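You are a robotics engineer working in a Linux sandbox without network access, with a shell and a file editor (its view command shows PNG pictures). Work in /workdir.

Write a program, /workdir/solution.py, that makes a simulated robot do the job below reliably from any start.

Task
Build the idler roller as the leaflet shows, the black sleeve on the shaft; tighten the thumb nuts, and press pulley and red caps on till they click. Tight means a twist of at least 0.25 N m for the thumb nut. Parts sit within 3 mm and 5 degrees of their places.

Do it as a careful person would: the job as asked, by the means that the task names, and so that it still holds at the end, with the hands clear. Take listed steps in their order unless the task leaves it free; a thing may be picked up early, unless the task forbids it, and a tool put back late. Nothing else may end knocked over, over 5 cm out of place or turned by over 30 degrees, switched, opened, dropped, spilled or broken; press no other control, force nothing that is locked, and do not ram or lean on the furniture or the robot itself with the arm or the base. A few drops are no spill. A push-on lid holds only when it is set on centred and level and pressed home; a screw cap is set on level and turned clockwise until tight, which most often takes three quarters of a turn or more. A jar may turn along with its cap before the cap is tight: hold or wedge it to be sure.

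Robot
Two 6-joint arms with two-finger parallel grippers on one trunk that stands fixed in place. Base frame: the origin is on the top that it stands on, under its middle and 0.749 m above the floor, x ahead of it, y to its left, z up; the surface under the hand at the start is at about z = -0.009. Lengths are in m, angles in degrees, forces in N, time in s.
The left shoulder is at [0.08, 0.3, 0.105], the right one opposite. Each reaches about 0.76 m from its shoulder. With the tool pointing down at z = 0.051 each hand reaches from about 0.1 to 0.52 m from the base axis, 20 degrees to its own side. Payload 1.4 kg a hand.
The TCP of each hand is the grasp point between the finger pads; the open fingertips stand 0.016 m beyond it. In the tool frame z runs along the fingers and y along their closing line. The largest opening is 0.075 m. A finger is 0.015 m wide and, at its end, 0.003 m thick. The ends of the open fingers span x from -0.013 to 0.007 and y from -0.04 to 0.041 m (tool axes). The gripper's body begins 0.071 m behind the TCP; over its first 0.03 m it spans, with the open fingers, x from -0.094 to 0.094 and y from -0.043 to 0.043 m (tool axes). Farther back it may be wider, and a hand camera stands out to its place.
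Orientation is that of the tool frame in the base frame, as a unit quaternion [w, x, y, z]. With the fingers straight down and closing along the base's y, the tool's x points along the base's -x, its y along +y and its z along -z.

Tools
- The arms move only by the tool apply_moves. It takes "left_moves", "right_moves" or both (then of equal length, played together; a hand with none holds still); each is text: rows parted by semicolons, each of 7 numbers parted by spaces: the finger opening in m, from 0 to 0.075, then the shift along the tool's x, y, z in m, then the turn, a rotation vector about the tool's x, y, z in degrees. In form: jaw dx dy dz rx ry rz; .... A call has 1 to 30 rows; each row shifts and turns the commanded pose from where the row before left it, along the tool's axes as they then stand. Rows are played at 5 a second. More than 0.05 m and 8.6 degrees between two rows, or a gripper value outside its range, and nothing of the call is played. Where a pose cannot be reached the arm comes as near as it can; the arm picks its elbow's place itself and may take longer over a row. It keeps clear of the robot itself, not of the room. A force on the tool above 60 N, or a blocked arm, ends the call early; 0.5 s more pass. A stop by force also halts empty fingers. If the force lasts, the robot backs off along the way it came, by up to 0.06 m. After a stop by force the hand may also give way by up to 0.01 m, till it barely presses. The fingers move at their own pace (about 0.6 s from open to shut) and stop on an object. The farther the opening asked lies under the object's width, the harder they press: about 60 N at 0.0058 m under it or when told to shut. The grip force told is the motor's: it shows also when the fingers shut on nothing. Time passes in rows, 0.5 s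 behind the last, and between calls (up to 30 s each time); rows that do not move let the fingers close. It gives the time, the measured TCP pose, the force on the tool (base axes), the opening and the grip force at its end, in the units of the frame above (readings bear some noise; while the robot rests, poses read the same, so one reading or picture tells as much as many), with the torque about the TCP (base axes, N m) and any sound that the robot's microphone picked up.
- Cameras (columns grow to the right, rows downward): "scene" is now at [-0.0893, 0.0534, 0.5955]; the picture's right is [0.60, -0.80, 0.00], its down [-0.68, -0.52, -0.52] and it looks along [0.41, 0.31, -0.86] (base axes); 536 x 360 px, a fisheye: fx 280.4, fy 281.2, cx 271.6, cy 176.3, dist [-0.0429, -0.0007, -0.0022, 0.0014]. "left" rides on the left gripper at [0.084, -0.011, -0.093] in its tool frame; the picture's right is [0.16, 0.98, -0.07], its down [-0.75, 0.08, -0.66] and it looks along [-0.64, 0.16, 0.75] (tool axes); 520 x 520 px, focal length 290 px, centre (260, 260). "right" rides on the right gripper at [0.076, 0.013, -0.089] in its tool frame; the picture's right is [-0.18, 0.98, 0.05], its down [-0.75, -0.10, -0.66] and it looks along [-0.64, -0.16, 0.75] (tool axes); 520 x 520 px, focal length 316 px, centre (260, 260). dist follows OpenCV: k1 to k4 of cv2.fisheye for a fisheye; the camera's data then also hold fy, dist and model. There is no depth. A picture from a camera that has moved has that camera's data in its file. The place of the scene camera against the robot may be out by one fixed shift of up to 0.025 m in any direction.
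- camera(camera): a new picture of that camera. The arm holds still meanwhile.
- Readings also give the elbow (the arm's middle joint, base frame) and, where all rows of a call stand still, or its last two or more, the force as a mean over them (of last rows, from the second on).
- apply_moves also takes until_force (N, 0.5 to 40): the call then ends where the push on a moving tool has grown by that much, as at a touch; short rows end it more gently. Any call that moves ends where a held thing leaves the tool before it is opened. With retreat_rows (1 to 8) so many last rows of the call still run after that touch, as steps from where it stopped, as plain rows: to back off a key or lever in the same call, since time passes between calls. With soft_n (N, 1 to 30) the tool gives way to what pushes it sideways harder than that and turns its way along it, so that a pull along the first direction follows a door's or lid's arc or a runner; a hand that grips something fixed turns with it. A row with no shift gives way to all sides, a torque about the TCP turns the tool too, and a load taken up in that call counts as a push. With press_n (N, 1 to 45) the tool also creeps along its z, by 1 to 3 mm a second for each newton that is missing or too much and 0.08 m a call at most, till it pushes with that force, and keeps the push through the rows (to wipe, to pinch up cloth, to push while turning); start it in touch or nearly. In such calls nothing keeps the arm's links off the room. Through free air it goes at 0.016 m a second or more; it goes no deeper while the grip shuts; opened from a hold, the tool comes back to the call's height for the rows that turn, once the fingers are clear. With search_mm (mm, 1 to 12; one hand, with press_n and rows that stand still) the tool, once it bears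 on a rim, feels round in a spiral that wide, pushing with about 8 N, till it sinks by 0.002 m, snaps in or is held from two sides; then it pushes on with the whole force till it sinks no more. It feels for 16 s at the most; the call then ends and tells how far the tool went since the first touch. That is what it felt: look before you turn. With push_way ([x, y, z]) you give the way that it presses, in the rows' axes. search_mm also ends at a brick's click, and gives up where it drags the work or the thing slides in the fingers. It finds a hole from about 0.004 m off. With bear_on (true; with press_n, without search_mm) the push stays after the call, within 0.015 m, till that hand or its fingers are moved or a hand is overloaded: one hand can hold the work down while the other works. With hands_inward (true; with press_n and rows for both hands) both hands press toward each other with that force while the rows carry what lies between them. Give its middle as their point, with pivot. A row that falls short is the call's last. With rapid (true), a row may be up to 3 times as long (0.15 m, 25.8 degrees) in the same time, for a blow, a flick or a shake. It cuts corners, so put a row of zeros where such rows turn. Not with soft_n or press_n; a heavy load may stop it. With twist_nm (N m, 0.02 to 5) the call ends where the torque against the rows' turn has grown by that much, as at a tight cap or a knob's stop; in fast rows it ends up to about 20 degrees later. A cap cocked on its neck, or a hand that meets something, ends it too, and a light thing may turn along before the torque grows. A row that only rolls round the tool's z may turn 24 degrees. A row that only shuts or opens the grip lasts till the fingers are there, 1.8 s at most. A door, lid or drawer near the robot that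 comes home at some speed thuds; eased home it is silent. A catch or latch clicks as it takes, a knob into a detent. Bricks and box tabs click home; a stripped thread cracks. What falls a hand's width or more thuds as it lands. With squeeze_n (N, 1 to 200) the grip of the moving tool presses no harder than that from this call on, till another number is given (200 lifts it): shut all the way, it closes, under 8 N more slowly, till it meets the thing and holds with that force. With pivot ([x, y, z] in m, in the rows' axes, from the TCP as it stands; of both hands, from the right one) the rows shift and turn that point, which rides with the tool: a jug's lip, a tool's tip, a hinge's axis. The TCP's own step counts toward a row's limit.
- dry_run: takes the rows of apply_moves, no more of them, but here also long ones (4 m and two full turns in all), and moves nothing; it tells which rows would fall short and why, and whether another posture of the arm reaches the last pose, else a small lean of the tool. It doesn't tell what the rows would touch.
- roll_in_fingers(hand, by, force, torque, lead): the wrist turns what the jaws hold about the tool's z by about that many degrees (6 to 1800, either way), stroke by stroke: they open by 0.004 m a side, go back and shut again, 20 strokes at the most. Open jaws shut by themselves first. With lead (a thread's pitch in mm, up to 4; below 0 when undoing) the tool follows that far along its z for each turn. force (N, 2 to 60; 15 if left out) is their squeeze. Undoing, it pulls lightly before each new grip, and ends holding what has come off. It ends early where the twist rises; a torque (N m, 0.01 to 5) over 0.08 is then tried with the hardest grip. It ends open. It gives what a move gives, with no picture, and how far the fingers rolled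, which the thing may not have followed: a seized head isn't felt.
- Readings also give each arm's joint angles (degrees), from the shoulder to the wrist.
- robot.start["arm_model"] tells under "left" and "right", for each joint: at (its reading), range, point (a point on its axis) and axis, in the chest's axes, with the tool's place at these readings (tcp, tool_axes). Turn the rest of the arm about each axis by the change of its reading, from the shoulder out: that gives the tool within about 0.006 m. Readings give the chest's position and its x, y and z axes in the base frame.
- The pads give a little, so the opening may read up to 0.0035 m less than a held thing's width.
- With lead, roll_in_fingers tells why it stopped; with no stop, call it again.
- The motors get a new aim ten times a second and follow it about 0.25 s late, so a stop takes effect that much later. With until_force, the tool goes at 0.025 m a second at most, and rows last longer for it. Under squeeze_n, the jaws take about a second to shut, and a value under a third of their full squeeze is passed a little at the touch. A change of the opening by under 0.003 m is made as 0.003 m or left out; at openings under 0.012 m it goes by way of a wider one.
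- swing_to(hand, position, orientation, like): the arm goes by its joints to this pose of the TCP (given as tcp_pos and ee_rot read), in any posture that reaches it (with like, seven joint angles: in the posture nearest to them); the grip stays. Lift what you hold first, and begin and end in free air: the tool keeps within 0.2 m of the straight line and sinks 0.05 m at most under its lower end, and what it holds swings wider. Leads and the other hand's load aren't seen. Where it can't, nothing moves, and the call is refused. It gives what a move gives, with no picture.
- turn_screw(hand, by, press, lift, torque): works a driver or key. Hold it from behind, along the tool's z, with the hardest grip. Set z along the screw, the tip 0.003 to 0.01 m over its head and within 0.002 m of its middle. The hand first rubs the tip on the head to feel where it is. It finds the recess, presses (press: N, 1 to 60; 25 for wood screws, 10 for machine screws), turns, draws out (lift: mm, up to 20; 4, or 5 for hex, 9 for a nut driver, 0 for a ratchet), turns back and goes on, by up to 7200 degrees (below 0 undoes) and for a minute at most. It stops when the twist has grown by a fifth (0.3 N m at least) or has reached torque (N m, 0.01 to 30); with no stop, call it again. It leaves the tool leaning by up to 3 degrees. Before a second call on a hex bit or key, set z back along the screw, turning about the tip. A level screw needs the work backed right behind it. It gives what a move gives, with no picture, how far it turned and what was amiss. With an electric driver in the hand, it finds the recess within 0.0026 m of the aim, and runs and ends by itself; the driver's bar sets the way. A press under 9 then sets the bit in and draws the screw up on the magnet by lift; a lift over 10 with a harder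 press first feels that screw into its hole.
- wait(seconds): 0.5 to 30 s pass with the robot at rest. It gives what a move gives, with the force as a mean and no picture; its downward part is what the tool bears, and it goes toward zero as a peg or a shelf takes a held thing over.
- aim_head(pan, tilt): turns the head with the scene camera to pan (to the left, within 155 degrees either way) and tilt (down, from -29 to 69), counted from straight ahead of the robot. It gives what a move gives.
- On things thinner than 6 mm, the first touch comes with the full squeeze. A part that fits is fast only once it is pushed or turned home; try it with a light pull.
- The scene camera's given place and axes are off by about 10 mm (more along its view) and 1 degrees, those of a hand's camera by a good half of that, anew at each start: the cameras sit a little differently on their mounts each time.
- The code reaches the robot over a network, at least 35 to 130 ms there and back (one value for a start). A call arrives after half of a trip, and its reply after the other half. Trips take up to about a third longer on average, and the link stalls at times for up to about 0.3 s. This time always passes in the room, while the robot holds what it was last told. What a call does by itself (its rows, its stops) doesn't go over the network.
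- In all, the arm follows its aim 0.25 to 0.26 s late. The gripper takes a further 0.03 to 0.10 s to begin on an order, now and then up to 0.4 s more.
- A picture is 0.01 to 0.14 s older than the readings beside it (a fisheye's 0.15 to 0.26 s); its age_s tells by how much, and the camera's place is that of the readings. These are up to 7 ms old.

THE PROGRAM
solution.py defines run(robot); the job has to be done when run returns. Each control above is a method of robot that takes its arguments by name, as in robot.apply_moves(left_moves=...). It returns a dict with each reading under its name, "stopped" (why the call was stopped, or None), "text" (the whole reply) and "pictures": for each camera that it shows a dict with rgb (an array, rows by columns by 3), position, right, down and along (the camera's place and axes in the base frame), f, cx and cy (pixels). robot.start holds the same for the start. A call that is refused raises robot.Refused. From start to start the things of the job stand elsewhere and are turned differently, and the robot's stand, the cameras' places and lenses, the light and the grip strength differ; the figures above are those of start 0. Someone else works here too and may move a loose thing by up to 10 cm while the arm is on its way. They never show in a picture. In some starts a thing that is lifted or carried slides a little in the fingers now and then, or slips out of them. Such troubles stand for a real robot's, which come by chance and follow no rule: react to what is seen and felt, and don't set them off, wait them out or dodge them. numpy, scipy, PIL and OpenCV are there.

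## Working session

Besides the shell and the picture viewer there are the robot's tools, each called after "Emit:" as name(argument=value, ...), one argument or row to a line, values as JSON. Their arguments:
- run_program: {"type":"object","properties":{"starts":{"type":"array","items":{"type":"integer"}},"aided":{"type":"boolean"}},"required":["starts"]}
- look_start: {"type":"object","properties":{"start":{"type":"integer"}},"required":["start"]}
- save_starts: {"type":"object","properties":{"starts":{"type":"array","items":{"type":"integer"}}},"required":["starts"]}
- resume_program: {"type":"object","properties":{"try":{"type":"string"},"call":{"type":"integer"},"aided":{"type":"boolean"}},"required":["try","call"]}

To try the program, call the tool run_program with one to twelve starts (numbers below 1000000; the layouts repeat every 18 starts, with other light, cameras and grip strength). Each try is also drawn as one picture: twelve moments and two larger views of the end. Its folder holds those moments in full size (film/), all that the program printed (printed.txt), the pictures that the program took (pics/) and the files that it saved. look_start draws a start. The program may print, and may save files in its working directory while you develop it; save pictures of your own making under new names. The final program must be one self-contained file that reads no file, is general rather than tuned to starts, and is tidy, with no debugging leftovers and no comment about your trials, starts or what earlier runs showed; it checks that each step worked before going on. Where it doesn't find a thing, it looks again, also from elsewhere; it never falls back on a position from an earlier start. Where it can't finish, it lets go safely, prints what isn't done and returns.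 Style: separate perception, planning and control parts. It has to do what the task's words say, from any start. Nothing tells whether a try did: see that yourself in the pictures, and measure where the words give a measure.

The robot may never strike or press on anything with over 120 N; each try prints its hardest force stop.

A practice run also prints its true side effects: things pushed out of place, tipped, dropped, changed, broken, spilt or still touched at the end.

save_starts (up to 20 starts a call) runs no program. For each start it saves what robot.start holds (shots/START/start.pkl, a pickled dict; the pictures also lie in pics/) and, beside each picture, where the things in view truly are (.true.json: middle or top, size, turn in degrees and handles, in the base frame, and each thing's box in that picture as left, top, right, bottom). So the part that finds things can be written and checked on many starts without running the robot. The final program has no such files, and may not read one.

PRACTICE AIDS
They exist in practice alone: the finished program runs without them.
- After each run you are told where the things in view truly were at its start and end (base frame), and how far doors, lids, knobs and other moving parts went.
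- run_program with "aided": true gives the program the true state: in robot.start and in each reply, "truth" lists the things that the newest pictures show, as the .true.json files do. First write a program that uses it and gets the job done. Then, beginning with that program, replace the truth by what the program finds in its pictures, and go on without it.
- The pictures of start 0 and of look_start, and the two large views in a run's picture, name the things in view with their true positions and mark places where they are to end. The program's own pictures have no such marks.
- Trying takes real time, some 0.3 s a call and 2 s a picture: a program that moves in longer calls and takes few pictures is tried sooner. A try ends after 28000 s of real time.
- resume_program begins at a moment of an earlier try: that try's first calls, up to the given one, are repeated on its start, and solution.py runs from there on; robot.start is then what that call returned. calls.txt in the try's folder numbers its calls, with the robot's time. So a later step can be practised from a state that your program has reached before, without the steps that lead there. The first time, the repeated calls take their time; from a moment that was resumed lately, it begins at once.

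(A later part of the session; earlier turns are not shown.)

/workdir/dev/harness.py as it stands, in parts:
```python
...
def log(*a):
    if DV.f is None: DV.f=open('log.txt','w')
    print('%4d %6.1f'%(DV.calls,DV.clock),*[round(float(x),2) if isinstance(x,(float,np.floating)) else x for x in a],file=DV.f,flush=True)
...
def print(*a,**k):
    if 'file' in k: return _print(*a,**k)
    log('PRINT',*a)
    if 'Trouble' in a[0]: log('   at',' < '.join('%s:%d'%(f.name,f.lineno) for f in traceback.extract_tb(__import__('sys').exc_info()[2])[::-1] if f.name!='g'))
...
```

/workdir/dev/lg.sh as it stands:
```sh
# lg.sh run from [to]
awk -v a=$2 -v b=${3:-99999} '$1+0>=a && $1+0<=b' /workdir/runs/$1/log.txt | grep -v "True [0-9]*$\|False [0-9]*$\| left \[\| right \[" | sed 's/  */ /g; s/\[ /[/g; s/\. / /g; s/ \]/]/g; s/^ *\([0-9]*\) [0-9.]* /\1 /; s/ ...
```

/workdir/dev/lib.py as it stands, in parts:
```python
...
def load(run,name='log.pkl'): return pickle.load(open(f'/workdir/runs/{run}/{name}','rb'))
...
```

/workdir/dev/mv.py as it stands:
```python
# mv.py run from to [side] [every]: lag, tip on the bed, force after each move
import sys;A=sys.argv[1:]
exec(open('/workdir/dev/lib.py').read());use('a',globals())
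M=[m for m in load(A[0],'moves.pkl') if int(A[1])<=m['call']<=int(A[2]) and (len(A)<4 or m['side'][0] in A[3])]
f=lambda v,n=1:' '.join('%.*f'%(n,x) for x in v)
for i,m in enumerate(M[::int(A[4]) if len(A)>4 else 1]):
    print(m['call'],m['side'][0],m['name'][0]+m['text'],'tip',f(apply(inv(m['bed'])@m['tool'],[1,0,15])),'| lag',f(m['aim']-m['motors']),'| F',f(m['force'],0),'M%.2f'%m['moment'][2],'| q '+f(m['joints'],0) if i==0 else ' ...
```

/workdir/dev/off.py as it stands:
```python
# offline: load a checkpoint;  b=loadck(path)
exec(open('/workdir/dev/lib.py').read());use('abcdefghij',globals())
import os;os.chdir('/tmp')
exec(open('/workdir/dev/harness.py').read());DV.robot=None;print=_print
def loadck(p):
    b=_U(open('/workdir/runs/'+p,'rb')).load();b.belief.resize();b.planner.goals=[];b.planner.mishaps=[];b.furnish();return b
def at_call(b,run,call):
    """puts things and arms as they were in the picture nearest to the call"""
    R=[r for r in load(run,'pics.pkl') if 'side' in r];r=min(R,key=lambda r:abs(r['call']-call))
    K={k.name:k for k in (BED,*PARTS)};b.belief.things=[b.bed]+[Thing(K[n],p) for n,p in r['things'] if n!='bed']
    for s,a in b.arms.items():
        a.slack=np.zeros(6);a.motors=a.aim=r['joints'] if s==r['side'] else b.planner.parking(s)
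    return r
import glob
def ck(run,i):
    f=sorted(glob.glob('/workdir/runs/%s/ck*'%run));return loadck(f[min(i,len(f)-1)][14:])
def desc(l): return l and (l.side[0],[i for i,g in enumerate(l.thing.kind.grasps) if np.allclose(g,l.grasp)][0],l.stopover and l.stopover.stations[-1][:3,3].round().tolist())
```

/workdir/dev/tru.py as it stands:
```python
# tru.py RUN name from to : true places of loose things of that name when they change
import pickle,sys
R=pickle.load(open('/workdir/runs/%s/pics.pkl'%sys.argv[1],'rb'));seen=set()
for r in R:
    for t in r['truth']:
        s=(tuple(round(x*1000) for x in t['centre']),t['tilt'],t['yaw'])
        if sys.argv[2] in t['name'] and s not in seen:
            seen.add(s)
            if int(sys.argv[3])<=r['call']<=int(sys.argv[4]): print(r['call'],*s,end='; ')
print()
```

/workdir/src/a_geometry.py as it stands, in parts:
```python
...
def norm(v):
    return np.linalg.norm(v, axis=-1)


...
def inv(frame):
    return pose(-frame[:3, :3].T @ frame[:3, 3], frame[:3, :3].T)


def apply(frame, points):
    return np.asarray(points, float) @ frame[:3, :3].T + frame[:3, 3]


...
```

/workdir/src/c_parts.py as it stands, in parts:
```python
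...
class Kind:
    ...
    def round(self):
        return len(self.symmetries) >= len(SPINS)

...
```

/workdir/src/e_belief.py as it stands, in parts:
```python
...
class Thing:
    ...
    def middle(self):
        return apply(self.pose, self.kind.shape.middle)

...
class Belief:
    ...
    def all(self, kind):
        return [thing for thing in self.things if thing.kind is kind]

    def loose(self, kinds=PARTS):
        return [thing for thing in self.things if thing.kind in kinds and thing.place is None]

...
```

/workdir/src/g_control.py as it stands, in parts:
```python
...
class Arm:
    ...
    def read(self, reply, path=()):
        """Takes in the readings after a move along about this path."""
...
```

```bash
cd /workdir && W=130 sh dev/lg.sh 062_start120 912 941; python dev/mv.py 062_start120 924 941 r 1 | cut -c1-110; W=130 sh dev/lg.sh 062_start138 918 937;  python dev/mv.py 062_start138 924 937 r 1 | cut -c1-110; cat dev/show.py
```

```text
912 thumb nut s0.88 v1.00 [1.1 0.4 -6.2 -0.3 -0.1 0] m3
915 settle True 3 [-0.2 0.3 -0.1 0 0.4 -0.2]
916 grip 21.5 22.77 [0.4 0 -0.2 0 0 0]
918 thumb nut s0.71 v0.81 [-0 -0.1 -0.6 0.3 -0.5 0] m1
918 thumb nut s0.77 v0.81 [0.3 -0.1 -2.7 -0.2 -0.2 -0] m1
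921 bed s0.81 v0.29 [0.1 0.2 0.7 0 -0 0.3] m1
921 thumb nut s0.77 v0.78 [0 -0.3 1 -0.1 -0 -0] m1
921 thumb nut s0.77 v0.80 [0.1 1 -3.4 -1.5 0.6 -0] m2
923 bed s0.82 v0.33 [0 -0 0.5 -0 0 0] m1
923 thumb nut s0.69 v0.84 [0 -0 -0.1 -0.2 -0.1 -0] m0
923 thumb nut s0.71 v0.85 [0.1 3 -3.5 6.4 0.2 0.2] m3
923 HELD thumb nut 0.79 [-6 -0 -2 -0 -18 -0.]
925 settle True 2 [-0.1 0.1 0.1 -0.2 0.1 -7]
926 bed s0.82 v0.26 [0.3 1.3 0.3 0.2 -0.1 0.1] m4
926 thumb nut s0.63 v0.85 [-0 -0.1 -1.8 0.2 0.6 0.2] m3
926 thumb nut s0.68 v0.86 [0 0 4.3 1 0.3 0] m2
928 settle True 2 [-0.2 0.1 0.4 -0.1 0.9 -6.2]
929 bed s0.87 v0.24 [-0.1 -0 -0 0.1 0 -0.1] m1
929 thumb nut s0.70 v0.85 [0 -0.2 0.4 -0.5 -0.3 -0] m1
929 thumb nut s0.74 v0.86 [0.1 -0.4 0.8 -1.5 -0.6 -0.1] m0
929 TRUTH thumb nut [54 -24.8 70] 144.0 18 belief [51.4 -25.2 69.3]
930 lower True [5.6 0 -0.5 -0.5 -5.1 6.4]
931 twist 0.57 9 True 0 [0.01 0.05 0.57] 21.5
936 bed NOT SEEN s0.24 v0.28 [0.2 0.2 0.3 0 -0 0.1] m0
936 PUSHED_BED 0 0.58 [12 -3 1 -0 1 -9.]
936 bed s0.57 v0.39 [12 -2.9 -0.1 -0.1 0.1 -9.1] m4
936 thumb nut NOT SEEN s0.35 v1.00 [0.3 -1.6 5.8 0.3 0.4 0.1] m5
936 measure False thumb nut [52.8 -26 51.4]
936 TRUTH thumb nut [53 25.9 54] 102.0 0 belief [52.8 -26 60.7]
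937 bed s0.80 v0.28 [-0.2 -0.1 0.2 0.1 0 -0] m0
937 thumb nut s0.40 v0.95 [0.5 -1.3 0.1 0.9 0.8 0.1] m6
937 measure True thumb nut [53.1 -25.5 48.4]
937 TRUTH thumb nut [53 25.9 54] 102.0 0 belief [53.1 -25.4 57.7]
939 settle True 2 [-0.7 -0.9 0.3 0.1 0.1 2.9]
940 PRINT Trouble with the near right thumb nut: the fingers missed the thumb nut.
940 at grip:2388 < turn_down:2971 < screw_on_nut:2926 < persist:2647
924 r aJ tip 50.5 -20.5 77.6 | lag 0.4 0.6 0.6 1.4 -1.3 -1.1 | F -0 -1 2 M0.02 | q 59 7 38 -9 -29 35
925 r aJ tip 55.2 -23.8 75.2 | lag -0.4 0.7 0.6 1.5 0.6 -1.0 | F 0 -0 1 M0.07 
927 r aJ tip 55.7 -24.3 70.9 | lag -0.4 0.7 0.6 -0.7 0.5 -0.8 | F -0 0 1 M0.04 
928 r aJ tip 55.2 -23.9 70.7 | lag -0.3 -1.1 0.6 -0.5 0.6 1.0 | F 1 3 1 M0.00 
930 r aJ tip 61.1 -24.5 62.1 | lag -0.1 1.1 0.3 -0.8 0.6 0.6 | F 1 0 2 M0.04 
931 r aJ tip 54.8 -30.3 57.5 | lag -0.9 1.1 -0.8 -5.6 2.9 -2.1 | F -3 -0 6 M0.57 
932 r aJ tip 55.3 -30.0 58.3 | lag -0.0 -0.1 -0.2 0.3 0.2 -0.3 | F -0 -0 0 M0.13 
933 r aJ tip 56.5 -31.1 59.8 | lag -0.1 -0.1 -0.2 -0.3 -0.3 -0.4 | F -1 -0 1 M-0.02 
934 r s tip 56.6 -31.1 59.9 | lag -0.1 -0.1 -0.2 -0.3 -0.3 -0.4 | F -0 -0 -1 M0.00 
935 r aJ tip 53.6 -25.3 73.1 | lag -0.1 -0.7 0.9 -1.1 -1.1 1.3 | F 2 1 1 M-0.04 
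938 r aJ tip 53.3 -22.2 59.7 | lag -0.5 0.5 -0.9 -1.0 0.9 1.0 | F -3 -1 -1 M0.02 
939 r aJ tip 56.3 -24.1 60.4 | lag -0.4 0.6 -0.7 0.5 0.7 -0.9 | F -2 -2 -1 M0.05 
940 r aJ tip 55.9 -24.2 60.4 | lag -0.4 0.4 -0.6 0.5 0.7 -0.4 | F -3 -2 -1 M0.04 
918 grip 22.1 22.81 [-0.7 0 -0.6 0 0 0]
920 thumb nut s0.66 v0.78 [-0.2 -0.2 -0.1 -0.7 0.4 -0] m0
920 thumb nut s0.68 v0.84 [-0.9 -1.5 0.2 -5.4 4 -0.1] m1
924 bed s0.86 v0.29 [-0.7 0 0.3 0 -0 -0] m1
924 thumb nut s0.80 v0.76 [-0.1 -0.2 -0.2 -0.5 -0.4 0] m2
924 thumb nut s0.84 v0.74 [0.1 -0 -3 -0.1 -0.6 0] m1
926 bed s0.81 v0.30 [-0 -0.6 0.4 -0 -0 0] m2
926 thumb nut s0.75 v0.75 [0.1 -0 -0.2 -0.1 -0.1 -0] m0
926 thumb nut s0.77 v0.74 [0.1 -0 -0.4 -0.1 -0.2 -0] m0
928 settle True 2 [0.2 0.1 0.4 -0.1 -0.5 1.2]
929 bed s0.83 v0.27 [0.1 0.1 0.3 0 -0.1 0] m1
929 thumb nut s0.77 v0.75 [0 -0 -0 -0.1 -0.1 -0] m0
929 thumb nut s0.77 v0.76 [0 -0.1 0.2 -0.3 -0 -0] m0
929 TRUTH thumb nut [52.6 -26 73] -85.0 1 belief [51.5 -25.3 68.4]
930 lower True [4 -0.7 -0.3 -0.9 -3.1 -1.3]
931 twist 0.04 8 False 0 [0.02 -0.06 0.04] 22.1
935 bed s0.86 v0.31 [-0.1 -0.1 0 0.1 0 -0.2] m0
935 thumb nut NOT SEEN s0.21 v0.94 [-0.3 -0.7 1.7 0.3 -0.2 0] m2
935 measure False thumb nut [52.9 -26.1 51.4]
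936 bed s0.86 v0.31 [-0 -0 0 0.1 0 -0.1] m0
936 thumb nut NOT SEEN s0.29 v0.94 [-0.4 -1.3 4.2 0.4 -0 0] m2
936 measure False thumb nut [52.9 -26.1 51.4]
936 PRINT Trouble with the near right thumb nut: the nut is not seen on its stud.
936 at turn_down:2969 < screw_on_nut:2926 < persist:2647
925 r aJ tip 53.9 -23.6 77.0 | lag -0.3 -0.7 0.9 -0.6 0.5 0.7 | F 1 3 -0 M-0.03 | q 50 -4 37 -12 -20 42
927 r aJ tip 55.4 -24.9 73.6 | lag -0.6 0.5 0.7 -0.5 0.5 -0.6 | F -1 2 0 M0.08 
928 r aJ tip 55.2 -24.2 73.8 | lag -0.5 -1.1 0.7 -0.4 0.5 0.9 | F 0 2 -1 M-0.01 
930 r aJ tip 59.8 -25.4 66.0 | lag -0.4 1.5 0.5 -0.8 0.9 0.9 | F 1 0 6 M-0.04 
931 r aJ tip 59.0 -27.4 66.4 | lag -0.5 0.9 -1.0 0.8 1.4 -1.6 | F -2 -1 0 M0.04 
932 r aJ tip 58.7 -27.9 66.4 | lag -0.1 -0.3 -0.2 0.4 0.1 0.7 | F -0 -0 0 M-0.07 
933 r aJ tip 58.7 -27.9 66.4 | lag -0.0 -0.3 -0.2 0.4 0.1 0.7 | F -1 0 -1 M0.01 
934 r aJ tip 54.6 -24.8 73.3 | lag 0.1 -0.6 0.8 -1.0 -1.0 1.3 | F 1 1 0 M-0.04 
# show.py run cols size spec...   spec = call[:kindprefix[:pad]] ; no kind -> whole picture ; kind '-' raw zoom on the fingertips
exec(open('/workdir/dev/lib.py').read());use('abcd',globals())
KN={k.name:k for k in (BED,*PARTS)}
def getpic(run,call,R=None):
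    run=glob.glob(f'/workdir/runs/{run}')[0];R=R or pickle.load(open(run+'/pics.pkl','rb'));R=[r for r in R if 'side' in r]
    i=min(range(len(R)),key=lambda i:abs(R[i]['call']-call));r=R[i]
    fs=[f for f in sorted(glob.glob(run+'/pics/*.png'),key=lambda f:int(f.split('/')[-1].split('_')[0])) if 'scene' not in f]
    rgb=cv2.imdecode(np.frombuffer(r['jpg'],np.uint8),1) if r.get('jpg') else cv2.imread(fs[len(fs)-len(R)+i])[:,:,::-1].copy()
    for k in KN.values(): k.resize(r['scale'])
    return Picture(rgb,r['focal'],r['centre'],r['camera'],r['white'],[(hand_shape(r['side'],round(r['width'])),r['tool'])]),r
if __name__=='__main__':
    ims=[];run=sys.argv[1]
    for spec in sys.argv[4:]:
        if '_' in spec: run=spec;continue
        s=spec.split(':');P,r=getpic(run,int(s[0]));F=r['fits'];size=int(sys.argv[3])
        if len(s)>1 and s[1]=='-':
            u=P.project(apply(r['tool'],[0,0,TIP])).astype(int);h=int(s[2]) if len(s)>2 else 90;k=size/2/h
            im=cv2.warpAffine(P.rgb,np.array([[-k,0,size/2+u[0]*k],[0,-k,size/2+u[1]*k]]),(size,size),flags=cv2.INTER_CUBIC);im=(255*(im/255.)**.7).astype(np.uint8);cv2.putText(im,str(r['call']),(3,13),0,.45,(255,255,0));ims.append(im);continue
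        if len(s)>1: F=[f for f in F if s[1] in f['kind']][:1] or F
        items=[(KN[f['kind']].shape,P.camera@f['pose']) for f in F]
        items=[(a,b,[x for x in items if x[1] is not b]) for a,b in items]
        ims.append(overlay(P,items,size,'%d '%r['call']+' '.join('%.2f'%f['support'] for f in F[:4]),full=len(s)==1,pad=float(s[2]) if len(s)>2 else 1.6))
    grid(ims,int(sys.argv[2]))
```

```bash
cd /workdir; grep "LEG thumb\|INSPECT\|PRINT\|FOUND" runs/062_start124/log.txt | awk '$1>1200{$2="";print}' | cut -c1-110 | head -24; cat > /tmp/t3.py <<'E'
exec(open('/workdir/dev/off.py').read())
run='062_start124'
R=[r for r in load(run,'pics.pkl') if 'side' in r]
p=np.array([85,-160,12.])
for r in R:
    if r['call']<110 or r['call']>1200:
        c=r['camera'];l=apply(inv(c),p);u=l[:2]/l[2]*r['focal']+260
        if l[2]>0 and (u>0).all() and (u<520).all(): print(r['call'],r['side'],u.round(),norm(l).round(),r['joints'].round())
for m in load(run,'moves.pkl'):
    if 1600<=m['call']<=1607: print(m['call'],m['side'],m['motors'].round(),m['tool'][:3,3].round())
b=ck(run,12);print([t.middle.round() for t in b.belief.loose()])
E
python /tmp/t3.py; cat > /tmp/t4.py <<'E'
import glob,re,numpy as np
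np.set_printoptions(precision=1,suppress=True)
rows=[]
for f in sorted(glob.glob('/workdir/runs/0[56][289]_*/log.txt')):
    if '052_' in f: continue
    last=None
    for l in open(f):
        if 'STEP' in l: step=int(l.split()[4])
        if 'TRUTH thumb nut' in l: last=l
        if ' lower ' in l and 10<=step<=13 and last:
            v=[np.array(x.split(),float) for x in re.findall(r'\[([^\]]*)\]',last+l)]
            rows.append((f[14:26],l.split()[0],l.split()[3],v[1]-v[0],int(re.findall(r'(\d+) belief',last)[0]),v[2][:3]))
E=np.array([r[3] for r in rows]);print(len(rows),E.mean(0),E.std(0),np.percentile([np.hypot(*r[5][:2]) for r in rows],[50,90,98]))
for r in rows:
    if abs(r[3][2])>2.5 or r[4]>5 or np.hypot(*r[5][:2])>2.5 or r[2]!='True': print(*r)
E
python /tmp/t4.py
```

```text
1208  LEG thumb nut [ 68. -168. 9.] right [9] [210. 99. 3.]
1220  PRINT Trouble with the near left thumb nut: stopped in row 5 (right hand): the held thing left the tool;
1234  FOUND_AT thumb nut False
1245  INSPECT thumb nut [ 72. -166. 8.] [0.01 0.03 1. ] 0.75 False
1255  INSPECT thumb nut [ 16. -155. 16.] [-0.65 -0.72 0.25] 0.27 False
1262  INSPECT thumb nut [12. -4. -6.] [-0.23 0.79 0.57] 0.56 False
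1286  INSPECT thumb nut [189. 14. 11.] [ 0.64 0.76 -0.04] 0.35 False
1297  PRINT Trouble with the near left thumb nut: no thumb nut is to be seen.
1310  FOUND_AT thumb nut False
1332  INSPECT thumb nut [ 72. -166. 7.] [-0. -0.03 1. ] 0.8 False
1341  INSPECT thumb nut [ 72. -55. 12.] [ 0.76 -0.65 0.04] 0.4 False
1381  INSPECT thumb nut [ 250. -229. 7.] [-0.77 0.63 -0.07] 0.3 False
1381  PRINT Trouble with the near left thumb nut: no thumb nut is to be seen.
1395  FOUND_AT thumb nut False
1425  INSPECT thumb nut [389. 116. 38.] [-0.46 0.79 -0.42] 0.6 False
1436  INSPECT thumb nut [ 72. -166. 7.] [0.04 0.05 1. ] 0.74 False
1450  PRINT Trouble with the near left thumb nut: no thumb nut is to be seen.
1461  FOUND_AT thumb nut False
1499  INSPECT thumb nut [ 72. -167. 6.] [-0.02 0.09 1. ] 0.75 False
1513  PRINT Trouble with the near left thumb nut: no thumb nut is to be seen.
1524  FOUND_AT thumb nut False
1567  INSPECT thumb nut [345. 102. 54.] [ 0.43 -0.71 0.55] 0.58 False
1582  PRINT Trouble with the near left thumb nut: no thumb nut is to be seen.
1593  FOUND_AT thumb nut False
61 right [398. 191.] 238.0 [ 62. -11.  27. -19.   2.  53.]
64 right [410. 160.] 267.0 [ 64. -15.  21. -15.   2.  56.]
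67 right [226.  52.] 238.0 [ 50. -12.  19. -10.   2. -50.]
1213 right [262. 275.] 185.0 [ 68.  17.  28.  -9.  14. -13.]
1214 right [262. 275.] 185.0 [ 68.  17.  28.  -9.  14. -13.]
1216 right [255. 278.] 153.0 [ 68.  21.  31. -16.  13. -13.]
1218 right [252. 280.] 141.0 [ 68.  23.  32. -18.  13. -13.]
1239 right [333. 180.] 221.0 [ 77. -17.  31. -18.   3.  53.]
1245 left [263. 215.] 179.0 [-79.  32. -13. -32.  -2.  66.]
1252 right [328.  24.] 157.0 [120. -24.  43. -29.   2.  63.]
1255 right [339.  29.] 155.0 [120. -22.  43. -30.   1.  63.]
1259 right [216.  52.] 202.0 [ 75.  -2.  18. -20.   4. -13.]
1262 right [ 83. 248.] 177.0 [ 72. -28.  52. -51.  11. -60.]
1268 left [360.  82.] 171.0 [-79.  46. -45. -25.  -2.  30.]
1280 left [186. 291.] 331.0 [-75.   4.  13. -30.  -1.  -8.]
1283 left [ 27. 253.] 303.0 [-61.  14.   9. -35.  -0.  -8.]
1297 right [331. 184.] 248.0 [ 83. -26.  30. -14.   3.  86.]
1313 left [132. 370.] 368.0 [-70.   1.  25. -28.   0.  -9.]
1326 right [240. 179.] 220.0 [ 75. -18.  32. -16.   2. -46.]
1332 left [264. 213.] 176.0 [-79.  32. -13. -32.  -2.  66.]
1338 right [104.  46.] 161.0 [ 73.  -8.  32. -37.   4. -28.]
1341 right [ 97. 125.] 175.0 [ 71. -11.  35. -37.   5. -44.]
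1360 left [406. 394.] 435.0 [-80. -21.  38. -20.  -1. -63.]
1413 left [377. 338.] 437.0 [-76. -19.  28. -16.  -2. -69.]
1430 right [302. 191.] 251.0 [ 82. -24.  29. -10.   3.  86.]
1436 left [265. 215.] 180.0 [-79.  32. -13. -32.  -2.  66.]
1473 left [ 51. 261.] 367.0 [-74. -14.  31. -24.  -2.  41.]
1493 right [239. 179.] 219.0 [ 75. -18.  32. -17.   3. -46.]
1499 left [265. 211.] 177.0 [-79.  32. -13. -32.  -2.  66.]
1539 left [ 49. 390.] 558.0 [-21. -21.  36. -16.   0. -54.]
1567 left [ 23. 346.] 459.0 [-44.  11.   3. -31.   2. -56.]
1596 left [101. 358.] 365.0 [-72.  -3.  28. -28.   0.   6.]
1618 right [519. 201.] 258.0 [ 42. -17.  31. -28.   1.  53.]
1621 right [304. 190.] 251.0 [ 82. -23.  29. -10.   3.  86.]
1600 right [ -5.  -5.  24. -42.   0.  37.] [ 354. -360.  107.]
1602 right [ -5.  -4.  24. -42.   0.  37.] [ 354. -360.  107.]
1603 right [-55. -14.  34. -41.   2.   3.] [ 194. -500.   92.]
1604 right [-55. -14.  34. -41.   2.   3.] [ 194. -500.   92.]
1606 right [-55. -14.  34. -41.   2.   3.] [ 194. -500.   92.]
1607 right [-20. -10.  22. -12.  -0.  -0.] [ 219. -366.  134.]
[array([ 181., -174.,    6.]), array([ 184., -203.,    6.]), array([  68., -168.,    9.])]
127 [-0.3 -0.2 -0.4] [0.6 0.7 1. ] [0.8 1.4 2.7]
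062_start120 930 True [-2.6 -0.4 -0.7] 18 [ 5.6  0.  -0.5]
062_start138 930 True [-1.1  0.7 -4.6] 1 [ 4.  -0.7 -0.3]
062_start138 1018 True [-1.1  0.7 -4.6] 1 [-2.2 -2.1  1.5]
062_start138 1342 True [-1.1  0.7 -4.6] 1 [ 1.  -0.8 -1.5]
```

```bash
cd /workdir && for x in "111 2070 2106" "125 1535 1569"; do set -- $x; grep "LEG\|TRUTH\|lower\|HELD\|grip\|measure\|ramp" runs/062_start$1/log.txt | awk -v a=$2 -v b=$3 '$1>=a-30 && $1<=b+45{$2="";print}' | awk '/ramp/{n++; if(n%6!=1) next} {print}' | cut -c1-110; echo; done; grep "LEG\|TRUTH\|lower\|HELD\|grip\|measure\|PRINT" runs/062_start116/log.txt | awk '$1>=480 && $1<=850{$2="";print}' | cut -c1-110
```

```text
2048  TRUTH red cap [52. 1. 67.] -123.0 2 belief [52.4 1. 66.3]
2049  lower True [ 0.5 0. -0.1 -1.8 -0.1 0.7]
2050  ramp ('r', [53.2, 0.6, 52.8]) [ 0. 0. -1.] [ 0. -0. 4.]
2058  measure True red cap [52.2 -1. 52.2]
2058  TRUTH red cap [52.8 -0.2 56. ] -123.0 0 belief [52.3 -0.9 58.1]
2058  LEG red cap [ 430. -270. 8.] right [7] None
2068  grip 11.9 12.99 [-0.1 0. -0.5 0. 0. 0. ]
2073  measure True bearing cap [-52.3 0.4 32.9]
2073  TRUTH bearing cap [-51.8 -0. 45. ] 100.0 0 belief [-52.3 0.4 44.7]
2085  TRUTH red cap [-52.4 2.1 64. ] 2.0 1 belief [-52.5 1.1 66.1]
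2088  ramp ('r', [-52.2, 3.6, 59.0]) [-0. -1. -2.] [-2. -7. 4.]
2094  ramp ('r', [-52.9, 3.5, 59.2]) [ 2. 0. -2.] [-2. -6. 4.]
2100  ramp ('r', [-54.3, 3.4, 58.5]) [ 0. -1. -2.] [ 2. -3. 4.]
2105  lower False [-1.6 3.5 6.4 -0.9 0.4 -0.1]
2125  LEG red cap [ 427. -269. 8.] right [10] [180. 30. -2.]
2136  grip 11.9 12.99 [1.3 0. 0.3 0. 0. 0. ]
2151  LEG red cap [180. 30. 4.] left [10] None

1508  grip 13.4 14.3 [-0.4 0. -1.1 0. 0. 0. ]
1523  LEG red cap [210. 88. 1.] left [10] None
1535  grip 13.2 14.3 [-0.2 0. -0.2 0. 0. 0. ]
1540  measure True bearing cap [-57.8 0.5 36.1]
1540  TRUTH bearing cap [-57. -0.4 49. ] 68.0 0 belief [-57.8 0.5 49. ]
1548  TRUTH red cap [-56.5 0.9 71. ] -98.0 1 belief [-57.7 1.2 71.1]
1550  ramp ('l', [-57.0, 1.6, 64.0]) [-2. 0. 5.] [-0. 2. 1.]
1556  ramp ('l', [-57.2, 1.8, 64.0]) [-1. -1. 4.] [1. 2. 2.]
1562  ramp ('l', [-58.1, 1.8, 64.0]) [-2. -2. 6.] [1. 1. 2.]
1568  ramp ('l', [-58.9, 0.6, 62.9]) [-3. -2. 4.] [-0. 1. 2.]
1568  lower False [-1.1 0.8 5.1 -0.3 0.4 -2.2]
1585  LEG red cap [210. 91. 1.] left [10] None
1602  grip 13.2 14.3 [-0.3 0. -0.3 0. 0. 0. ]
1607  measure True bearing cap [-57.7 0.6 36.1]
1607  TRUTH bearing cap [-57. -0.4 49. ] 68.0 0 belief [-57.7 0.6 49. ]
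1612  TRUTH red cap [-56.5 0.9 72. ] -128.0 1 belief [-57.6 1.5 72. ]
1613  lower True [ 0. -0.1 0.2 -1.1 0.4 -2.4]

489  TRUTH shell [56. -0. 52.] 89.0 178 belief [56.8 0.2 51.7]
490  lower True [ 1.1 -0.9 -0.5 -0.3 0.8 -1.1]
495  measure True shell [55.4 -0.2 34.9]
495  TRUTH shell [56. -0. 42.] 90.0 180 belief [55.6 -0.2 42.1]
495  LEG shell [248. 366. 6.] left [27] [180. 60. -4.]
506  grip 29.1 29.7 [-0.9 0. -0.1 0. 0. 0. ]
519  LEG shell [181. 63. 3.] left [33] None
529  grip 20.8 21.48 [0.6 0. 1. 0. 0. 0. ]
538  TRUTH shell [-53. 0. 51.] 90.0 176 belief [-53.9 0.6 51. ]
540  lower False [ 2.1 -0.6 2.4 0.4 0. -0.6]
551  TRUTH shell [-52. 0. 51.] 92.0 177 belief [-52.7 0.6 51.5]
553  lower False [ 2. -0.3 2.9 -1.1 0.3 0.9]
562  TRUTH shell [-54. 1. 52.] 91.0 177 belief [-55.3 0.9 51.5]
564  lower False [ 0.4 0.3 3.1 -0.4 -0.3 -0.2]
572  TRUTH shell [-56. 0. 51.] 91.0 177 belief [-56.6 0.7 51.7]
574  lower False [-0.3 0.8 3.4 -0.5 0.3 0.4]
575  PRINT Trouble with the left upper shell: the shell does not go down on the shaft.
592  LEG shell [180. 62. 3.] right [27] [180. -30. -4.]
605  grip 29.1 29.65 [-0.3 0. 0.7 0. 0. 0. ]
618  LEG shell [179. -30. 3.] left [33] None
633  grip 20.4 21.46 [-0.9 0. 1.5 0. 0. 0. ]
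647  TRUTH shell [-53. 1. 52.] -90.0 178 belief [-53.7 1. 52. ]
649  lower False [ 0.4 0.1 1.7 -1.3 0.5 -0.1]
660  TRUTH shell [-51. 0. 52.] -90.0 178 belief [-52.3 0.7 51.5]
662  lower False [ 2.2 -0.1 2.1 -0.8 0.4 -0.5]
670  TRUTH shell [-54. 1. 52.] -90.0 179 belief [-55.3 1. 51.6]
672  lower False [-0.1 0.4 2.1 -0.8 -0.4 -0.1]
683  TRUTH shell [-55. 1. 52.] -90.0 178 belief [-56.4 1.5 51.8]
685  lower False [-1.3 0.9 2.5 -0.5 0.4 -0.1]
686  PRINT Trouble with the left upper shell: the shell does not go down on the shaft.
703  LEG shell [178. -32. 3.] left [27] [180. 60. -4.]
712  grip 29.0 29.65 [ 0.1 0. -0. 0. 0. 0. ]
725  LEG shell [179. 61. 3.] left [33] None
735  grip 20.3 21.46 [-0.9 0. 0.8 0. 0. 0. ]
745  TRUTH shell [-54. 0. 51.] 91.0 176 belief [-54.2 0.8 50.8]
747  lower False [0.2 0.2 3.2 1. 0.6 0.6]
753  TRUTH shell [-51. 1. 51.] 91.0 177 belief [-52.2 1.4 51.4]
755  lower False [ 2.1 -0.4 4.2 -0.4 0.3 0.6]
766  TRUTH shell [-54. 0. 52.] 91.0 177 belief [-54.8 0.6 52.1]
768  lower False [ 0.1 -0.3 4.2 0.1 -0.2 0.9]
775  TRUTH shell [-55. 0. 52.] 91.0 178 belief [-56.3 0.7 52.4]
777  lower False [-1. 0.1 4.3 -0.5 0.4 0.5]
778  PRINT Trouble with the left upper shell: the shell does not go down on the shaft.
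799  LEG shell [179. 62. 4.] left [33] None
809  grip 20.1 21.44 [-0.2 0. 0.3 0. 0. 0. ]
820  TRUTH shell [-53. 0. 52.] 91.0 178 belief [-54. 0.7 51.2]
821  lower True [ 1. -0.9 -0.3 -1.2 0.4 0.8]
826  measure True shell [-54.7 0.2 34.4]
826  TRUTH shell [-54. -1. 42.] 90.0 180 belief [-54. 0.4 41.6]
829  measure True shell [-54.9 -0.1 34.3]
829  TRUTH shell [-54. -1. 42.] 90.0 180 belief [-55. -0. 41.6]
829  LEG bearing cap [ 376. -281. 13.] right [9] None
840  grip 23.1 23.39 [ 0.2 0. -1.3 0. 0. 0. ]
```

```bash
cd /workdir && grep "LEG\|TRUTH\|lower\|HELD\|grip\|measure\|PRINT\|INSP\|settle F\|BETTER" runs/062_start120/log.txt | awk '$1>=130 && $1<=350{$2="";print}' | cut -c1-110; python dev/tru.py 062_start120 shaft 140 300 | awk 'NR%3==1' | cut -c1-100
```

```text
139  grip 27.8 28.27 [-0.7 0. -0.2 0. 0. 0. ]
151  TRUTH shell [-54.4 -0.9 39. ] 72.0 1 belief [-53.8 0.9 38.1]
152  lower True [ 0.8 -0. -0.5 -0.7 -1.7 -0.7]
156  measure True shell [-52.8 0.4 32.3]
156  TRUTH shell [-53.1 -1.5 26. ] 72.0 0 belief [-52.8 0.4 25.4]
156  == CHECKPOINT the left lower shell cpu 28.25
167  INSPECT shaft [344. 81. 6.] [ 0.11 -0.99 0.01] 0.41 True
167  LEG shaft [344. 81. 6.] right [15] None
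181  settle False 3 [ 2.2 -0.7 8.9 -0.2 1.3 -0.2]
186  settle False 3 [ 1.9 -0.5 7.1 0. 1.1 -0.3]
191  settle False 3 [ 0.9 -0.8 5.4 0.2 0.8 -0.3]
191  PRINT Trouble with the shaft: the fingers do not get round the shaft.
208  INSPECT shaft [341. 77. 12.] [-0.12 0.97 0.19] 0.43 True
208  LEG shaft [341. 77. 12.] right [6] None
223  settle False 3 [ 1.2 16.8 18.9 -3. 0.1 -0. ]
228  settle False 3 [ 1.8 16.2 18.2 -2.7 -0.4 -0.2]
233  settle False 3 [ 3.4 14.1 16.6 -2.4 0.3 -0.6]
233  PRINT Trouble with the shaft: the fingers do not get round the shaft.
250  INSPECT shaft [343. 78. 16.] [ 0.1 -1. 0. ] 0.5 True
250  LEG shaft [343. 78. 16.] left [4] None
253  BETTER shaft 0.44 [ 0. 12. -10. -0. -0. -2.]
263  settle False 3 [ 0.6 0.7 5.5 0.1 -0.5 -0.2]
268  settle False 3 [ 0. 0.8 4. -0.1 -0.7 -0.2]
273  settle False 3 [-0.2 0.8 2.3 -0.3 -1. -0.2]
275  grip 12.7 13.05 [0.7 0. 5.9 0. 0. 0. ]
277  HELD shaft 0.52 [-6. 1. -6. -0. 1. -1.]
280  HELD shaft 0.51 [-8. -1. -3. 0. -1. 0.]
287  TRUTH shaft [-16.8 -0.2 44. ] -25.0 89 belief [-17.8 0.5 44.6]
290  lower False [-0.6 3. 5.1 -0. -0.3 -0.2]
290  PRINT Trouble with the shaft: the shaft does not go down into the shells.
300  settle False 3 [11.5 -1.2 -0.1 -0.6 -1.2 -0.3]
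324  INSPECT shaft [340. 89. 16.] [ 0.07 -1. 0. ] 0.44 True
324  LEG shaft [340. 89. 16.] right [13] None
341  settle False 3 [-0.9 -0.1 -1.2 0.2 -0.3 0. ]
348  grip 12.5 13.02 [0.4 0. 0.7 0. 0. 0. ]
197 (343, 73, 15) 90 4.0; 220 (344, 73, 15) 90 -176.0; 239 (345, 73, 15) 90 -176.0; 277 (345, 72, 39
```

```bash
cd /workdir && grep "RESULT [2-7]" runs/062_start116/log.txt | cut -c1-250; python dev/mv.py 062_start116 537 541 l 1 | cut -c1-110; python dev/mv.py 062_start116 744 748 l 1 | cut -c1-110; python dev/mv.py 062_start116 818 822 l 1 | cut -c1-110; python dev/show.py 062_start116 4 330 538:-:110 647:-:110 745:-:110 820:-:110
```

```text
 139  192.7 == RESULT 2 True she[-55.   0.  27.]/0 she[55. -0. 27.]/0 bed [0.3, 0.084, 0.025] -90.0
 218  295.9 == RESULT 3 True she[-55.   0.  27.]/0 she[55. -0. 27.]/0 sha[-18.   0.  34.]/90 bed [0.3, 0.084, 0.025] -90.0
 319  432.7 == RESULT 4 True she[-55.   0.  27.]/0 she[55. -0. 27.]/0 sha[-17.   0.  34.]/90 sle[-1.  0. 34.]/90 bed [0.3, 0.084, 0.025] -90.0
 435  591.0 == RESULT 5 True she[-54.   0.  27.]/0 she[56. -0. 27.]/0 sha[ 6. -0. 34.]/90 sle[ 2. -0. 34.]/90 pul[83. -0. 34.]/90 bed [0.3, 0.084, 0.025] -90.0
 495  666.5 == RESULT 6 True she[-54.   0.  27.]/0 she[56. -0. 27.]/0 she[56. -0. 42.]/180 sha[ 6. -0. 34.]/90 sle[ 2. -0. 34.]/90 pul[81. -0. 34.]/90 bed [0.3, 0.083, 0.025] -90.0
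 829 1098.3 == RESULT 7 True she[-55.   0.  27.]/0 she[56. -0. 27.]/0 she[-54.  -1.  42.]/180 she[56. -0. 42.]/180 sha[ 5. -0. 34.]/90 sle[ 2. -0. 34.]/90 pul[80. -0. 34.]/90 bed [0.3, 0.083, 0.025] -90.0
537 l aJ tip -56.2 1.1 42.4 | lag -0.6 0.8 0.7 -0.5 -0.4 -0.8 | F 0 1 2 M0.07 | q -36 14 14 -26 -6 -54
539 l aJ tip -56.0 -0.7 36.5 | lag -0.4 1.9 0.7 -0.5 -0.5 -0.7 | F -1 -0 6 M0.02 
540 l aJ tip -55.7 -0.4 36.4 | lag 0.1 1.6 0.5 -0.5 -0.4 -0.0 | F -2 2 6 M-0.01 
541 l aJ tip -54.6 1.0 44.8 | lag 0.0 -1.0 0.3 -0.3 -0.3 0.1 | F 3 -2 -0 M-0.01 
744 l aJ tip -55.3 1.2 41.3 | lag 0.4 -1.4 0.6 -0.3 0.6 0.7 | F 3 -2 1 M-0.01 | q -36 14 14 -26 -7 -56
746 l aJ tip -56.5 0.2 36.4 | lag 0.5 2.1 0.6 -0.4 0.5 0.7 | F -4 -0 6 M-0.05 
747 l aJ tip -56.5 0.2 36.4 | lag -0.0 1.7 0.4 -0.5 -0.4 -0.2 | F -1 -0 6 M-0.02 
748 l aJ tip -55.5 1.2 43.2 | lag -0.0 -1.4 0.2 -0.3 -0.3 -0.1 | F 3 -1 0 M-0.04 
818 l aJ tip -52.7 0.9 43.6 | lag -0.4 0.6 0.5 -0.5 0.3 0.7 | F 0 0 2 M0.00 | q -26 4 26 -28 -0 115
819 l aJ tip -52.0 0.7 44.5 | lag -0.4 -1.3 0.5 -0.5 -0.7 0.6 | F 3 -1 -1 M0.01 
821 l aJ tip -52.3 -0.8 35.7 | lag -0.3 1.1 0.6 -0.5 -0.7 0.4 | F -1 2 3 M0.02 
822 l aJ tip -52.9 -0.3 36.1 | lag -0.3 -1.3 0.5 -0.3 0.6 -0.9 | F 3 -1 -0 M0.06 
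```

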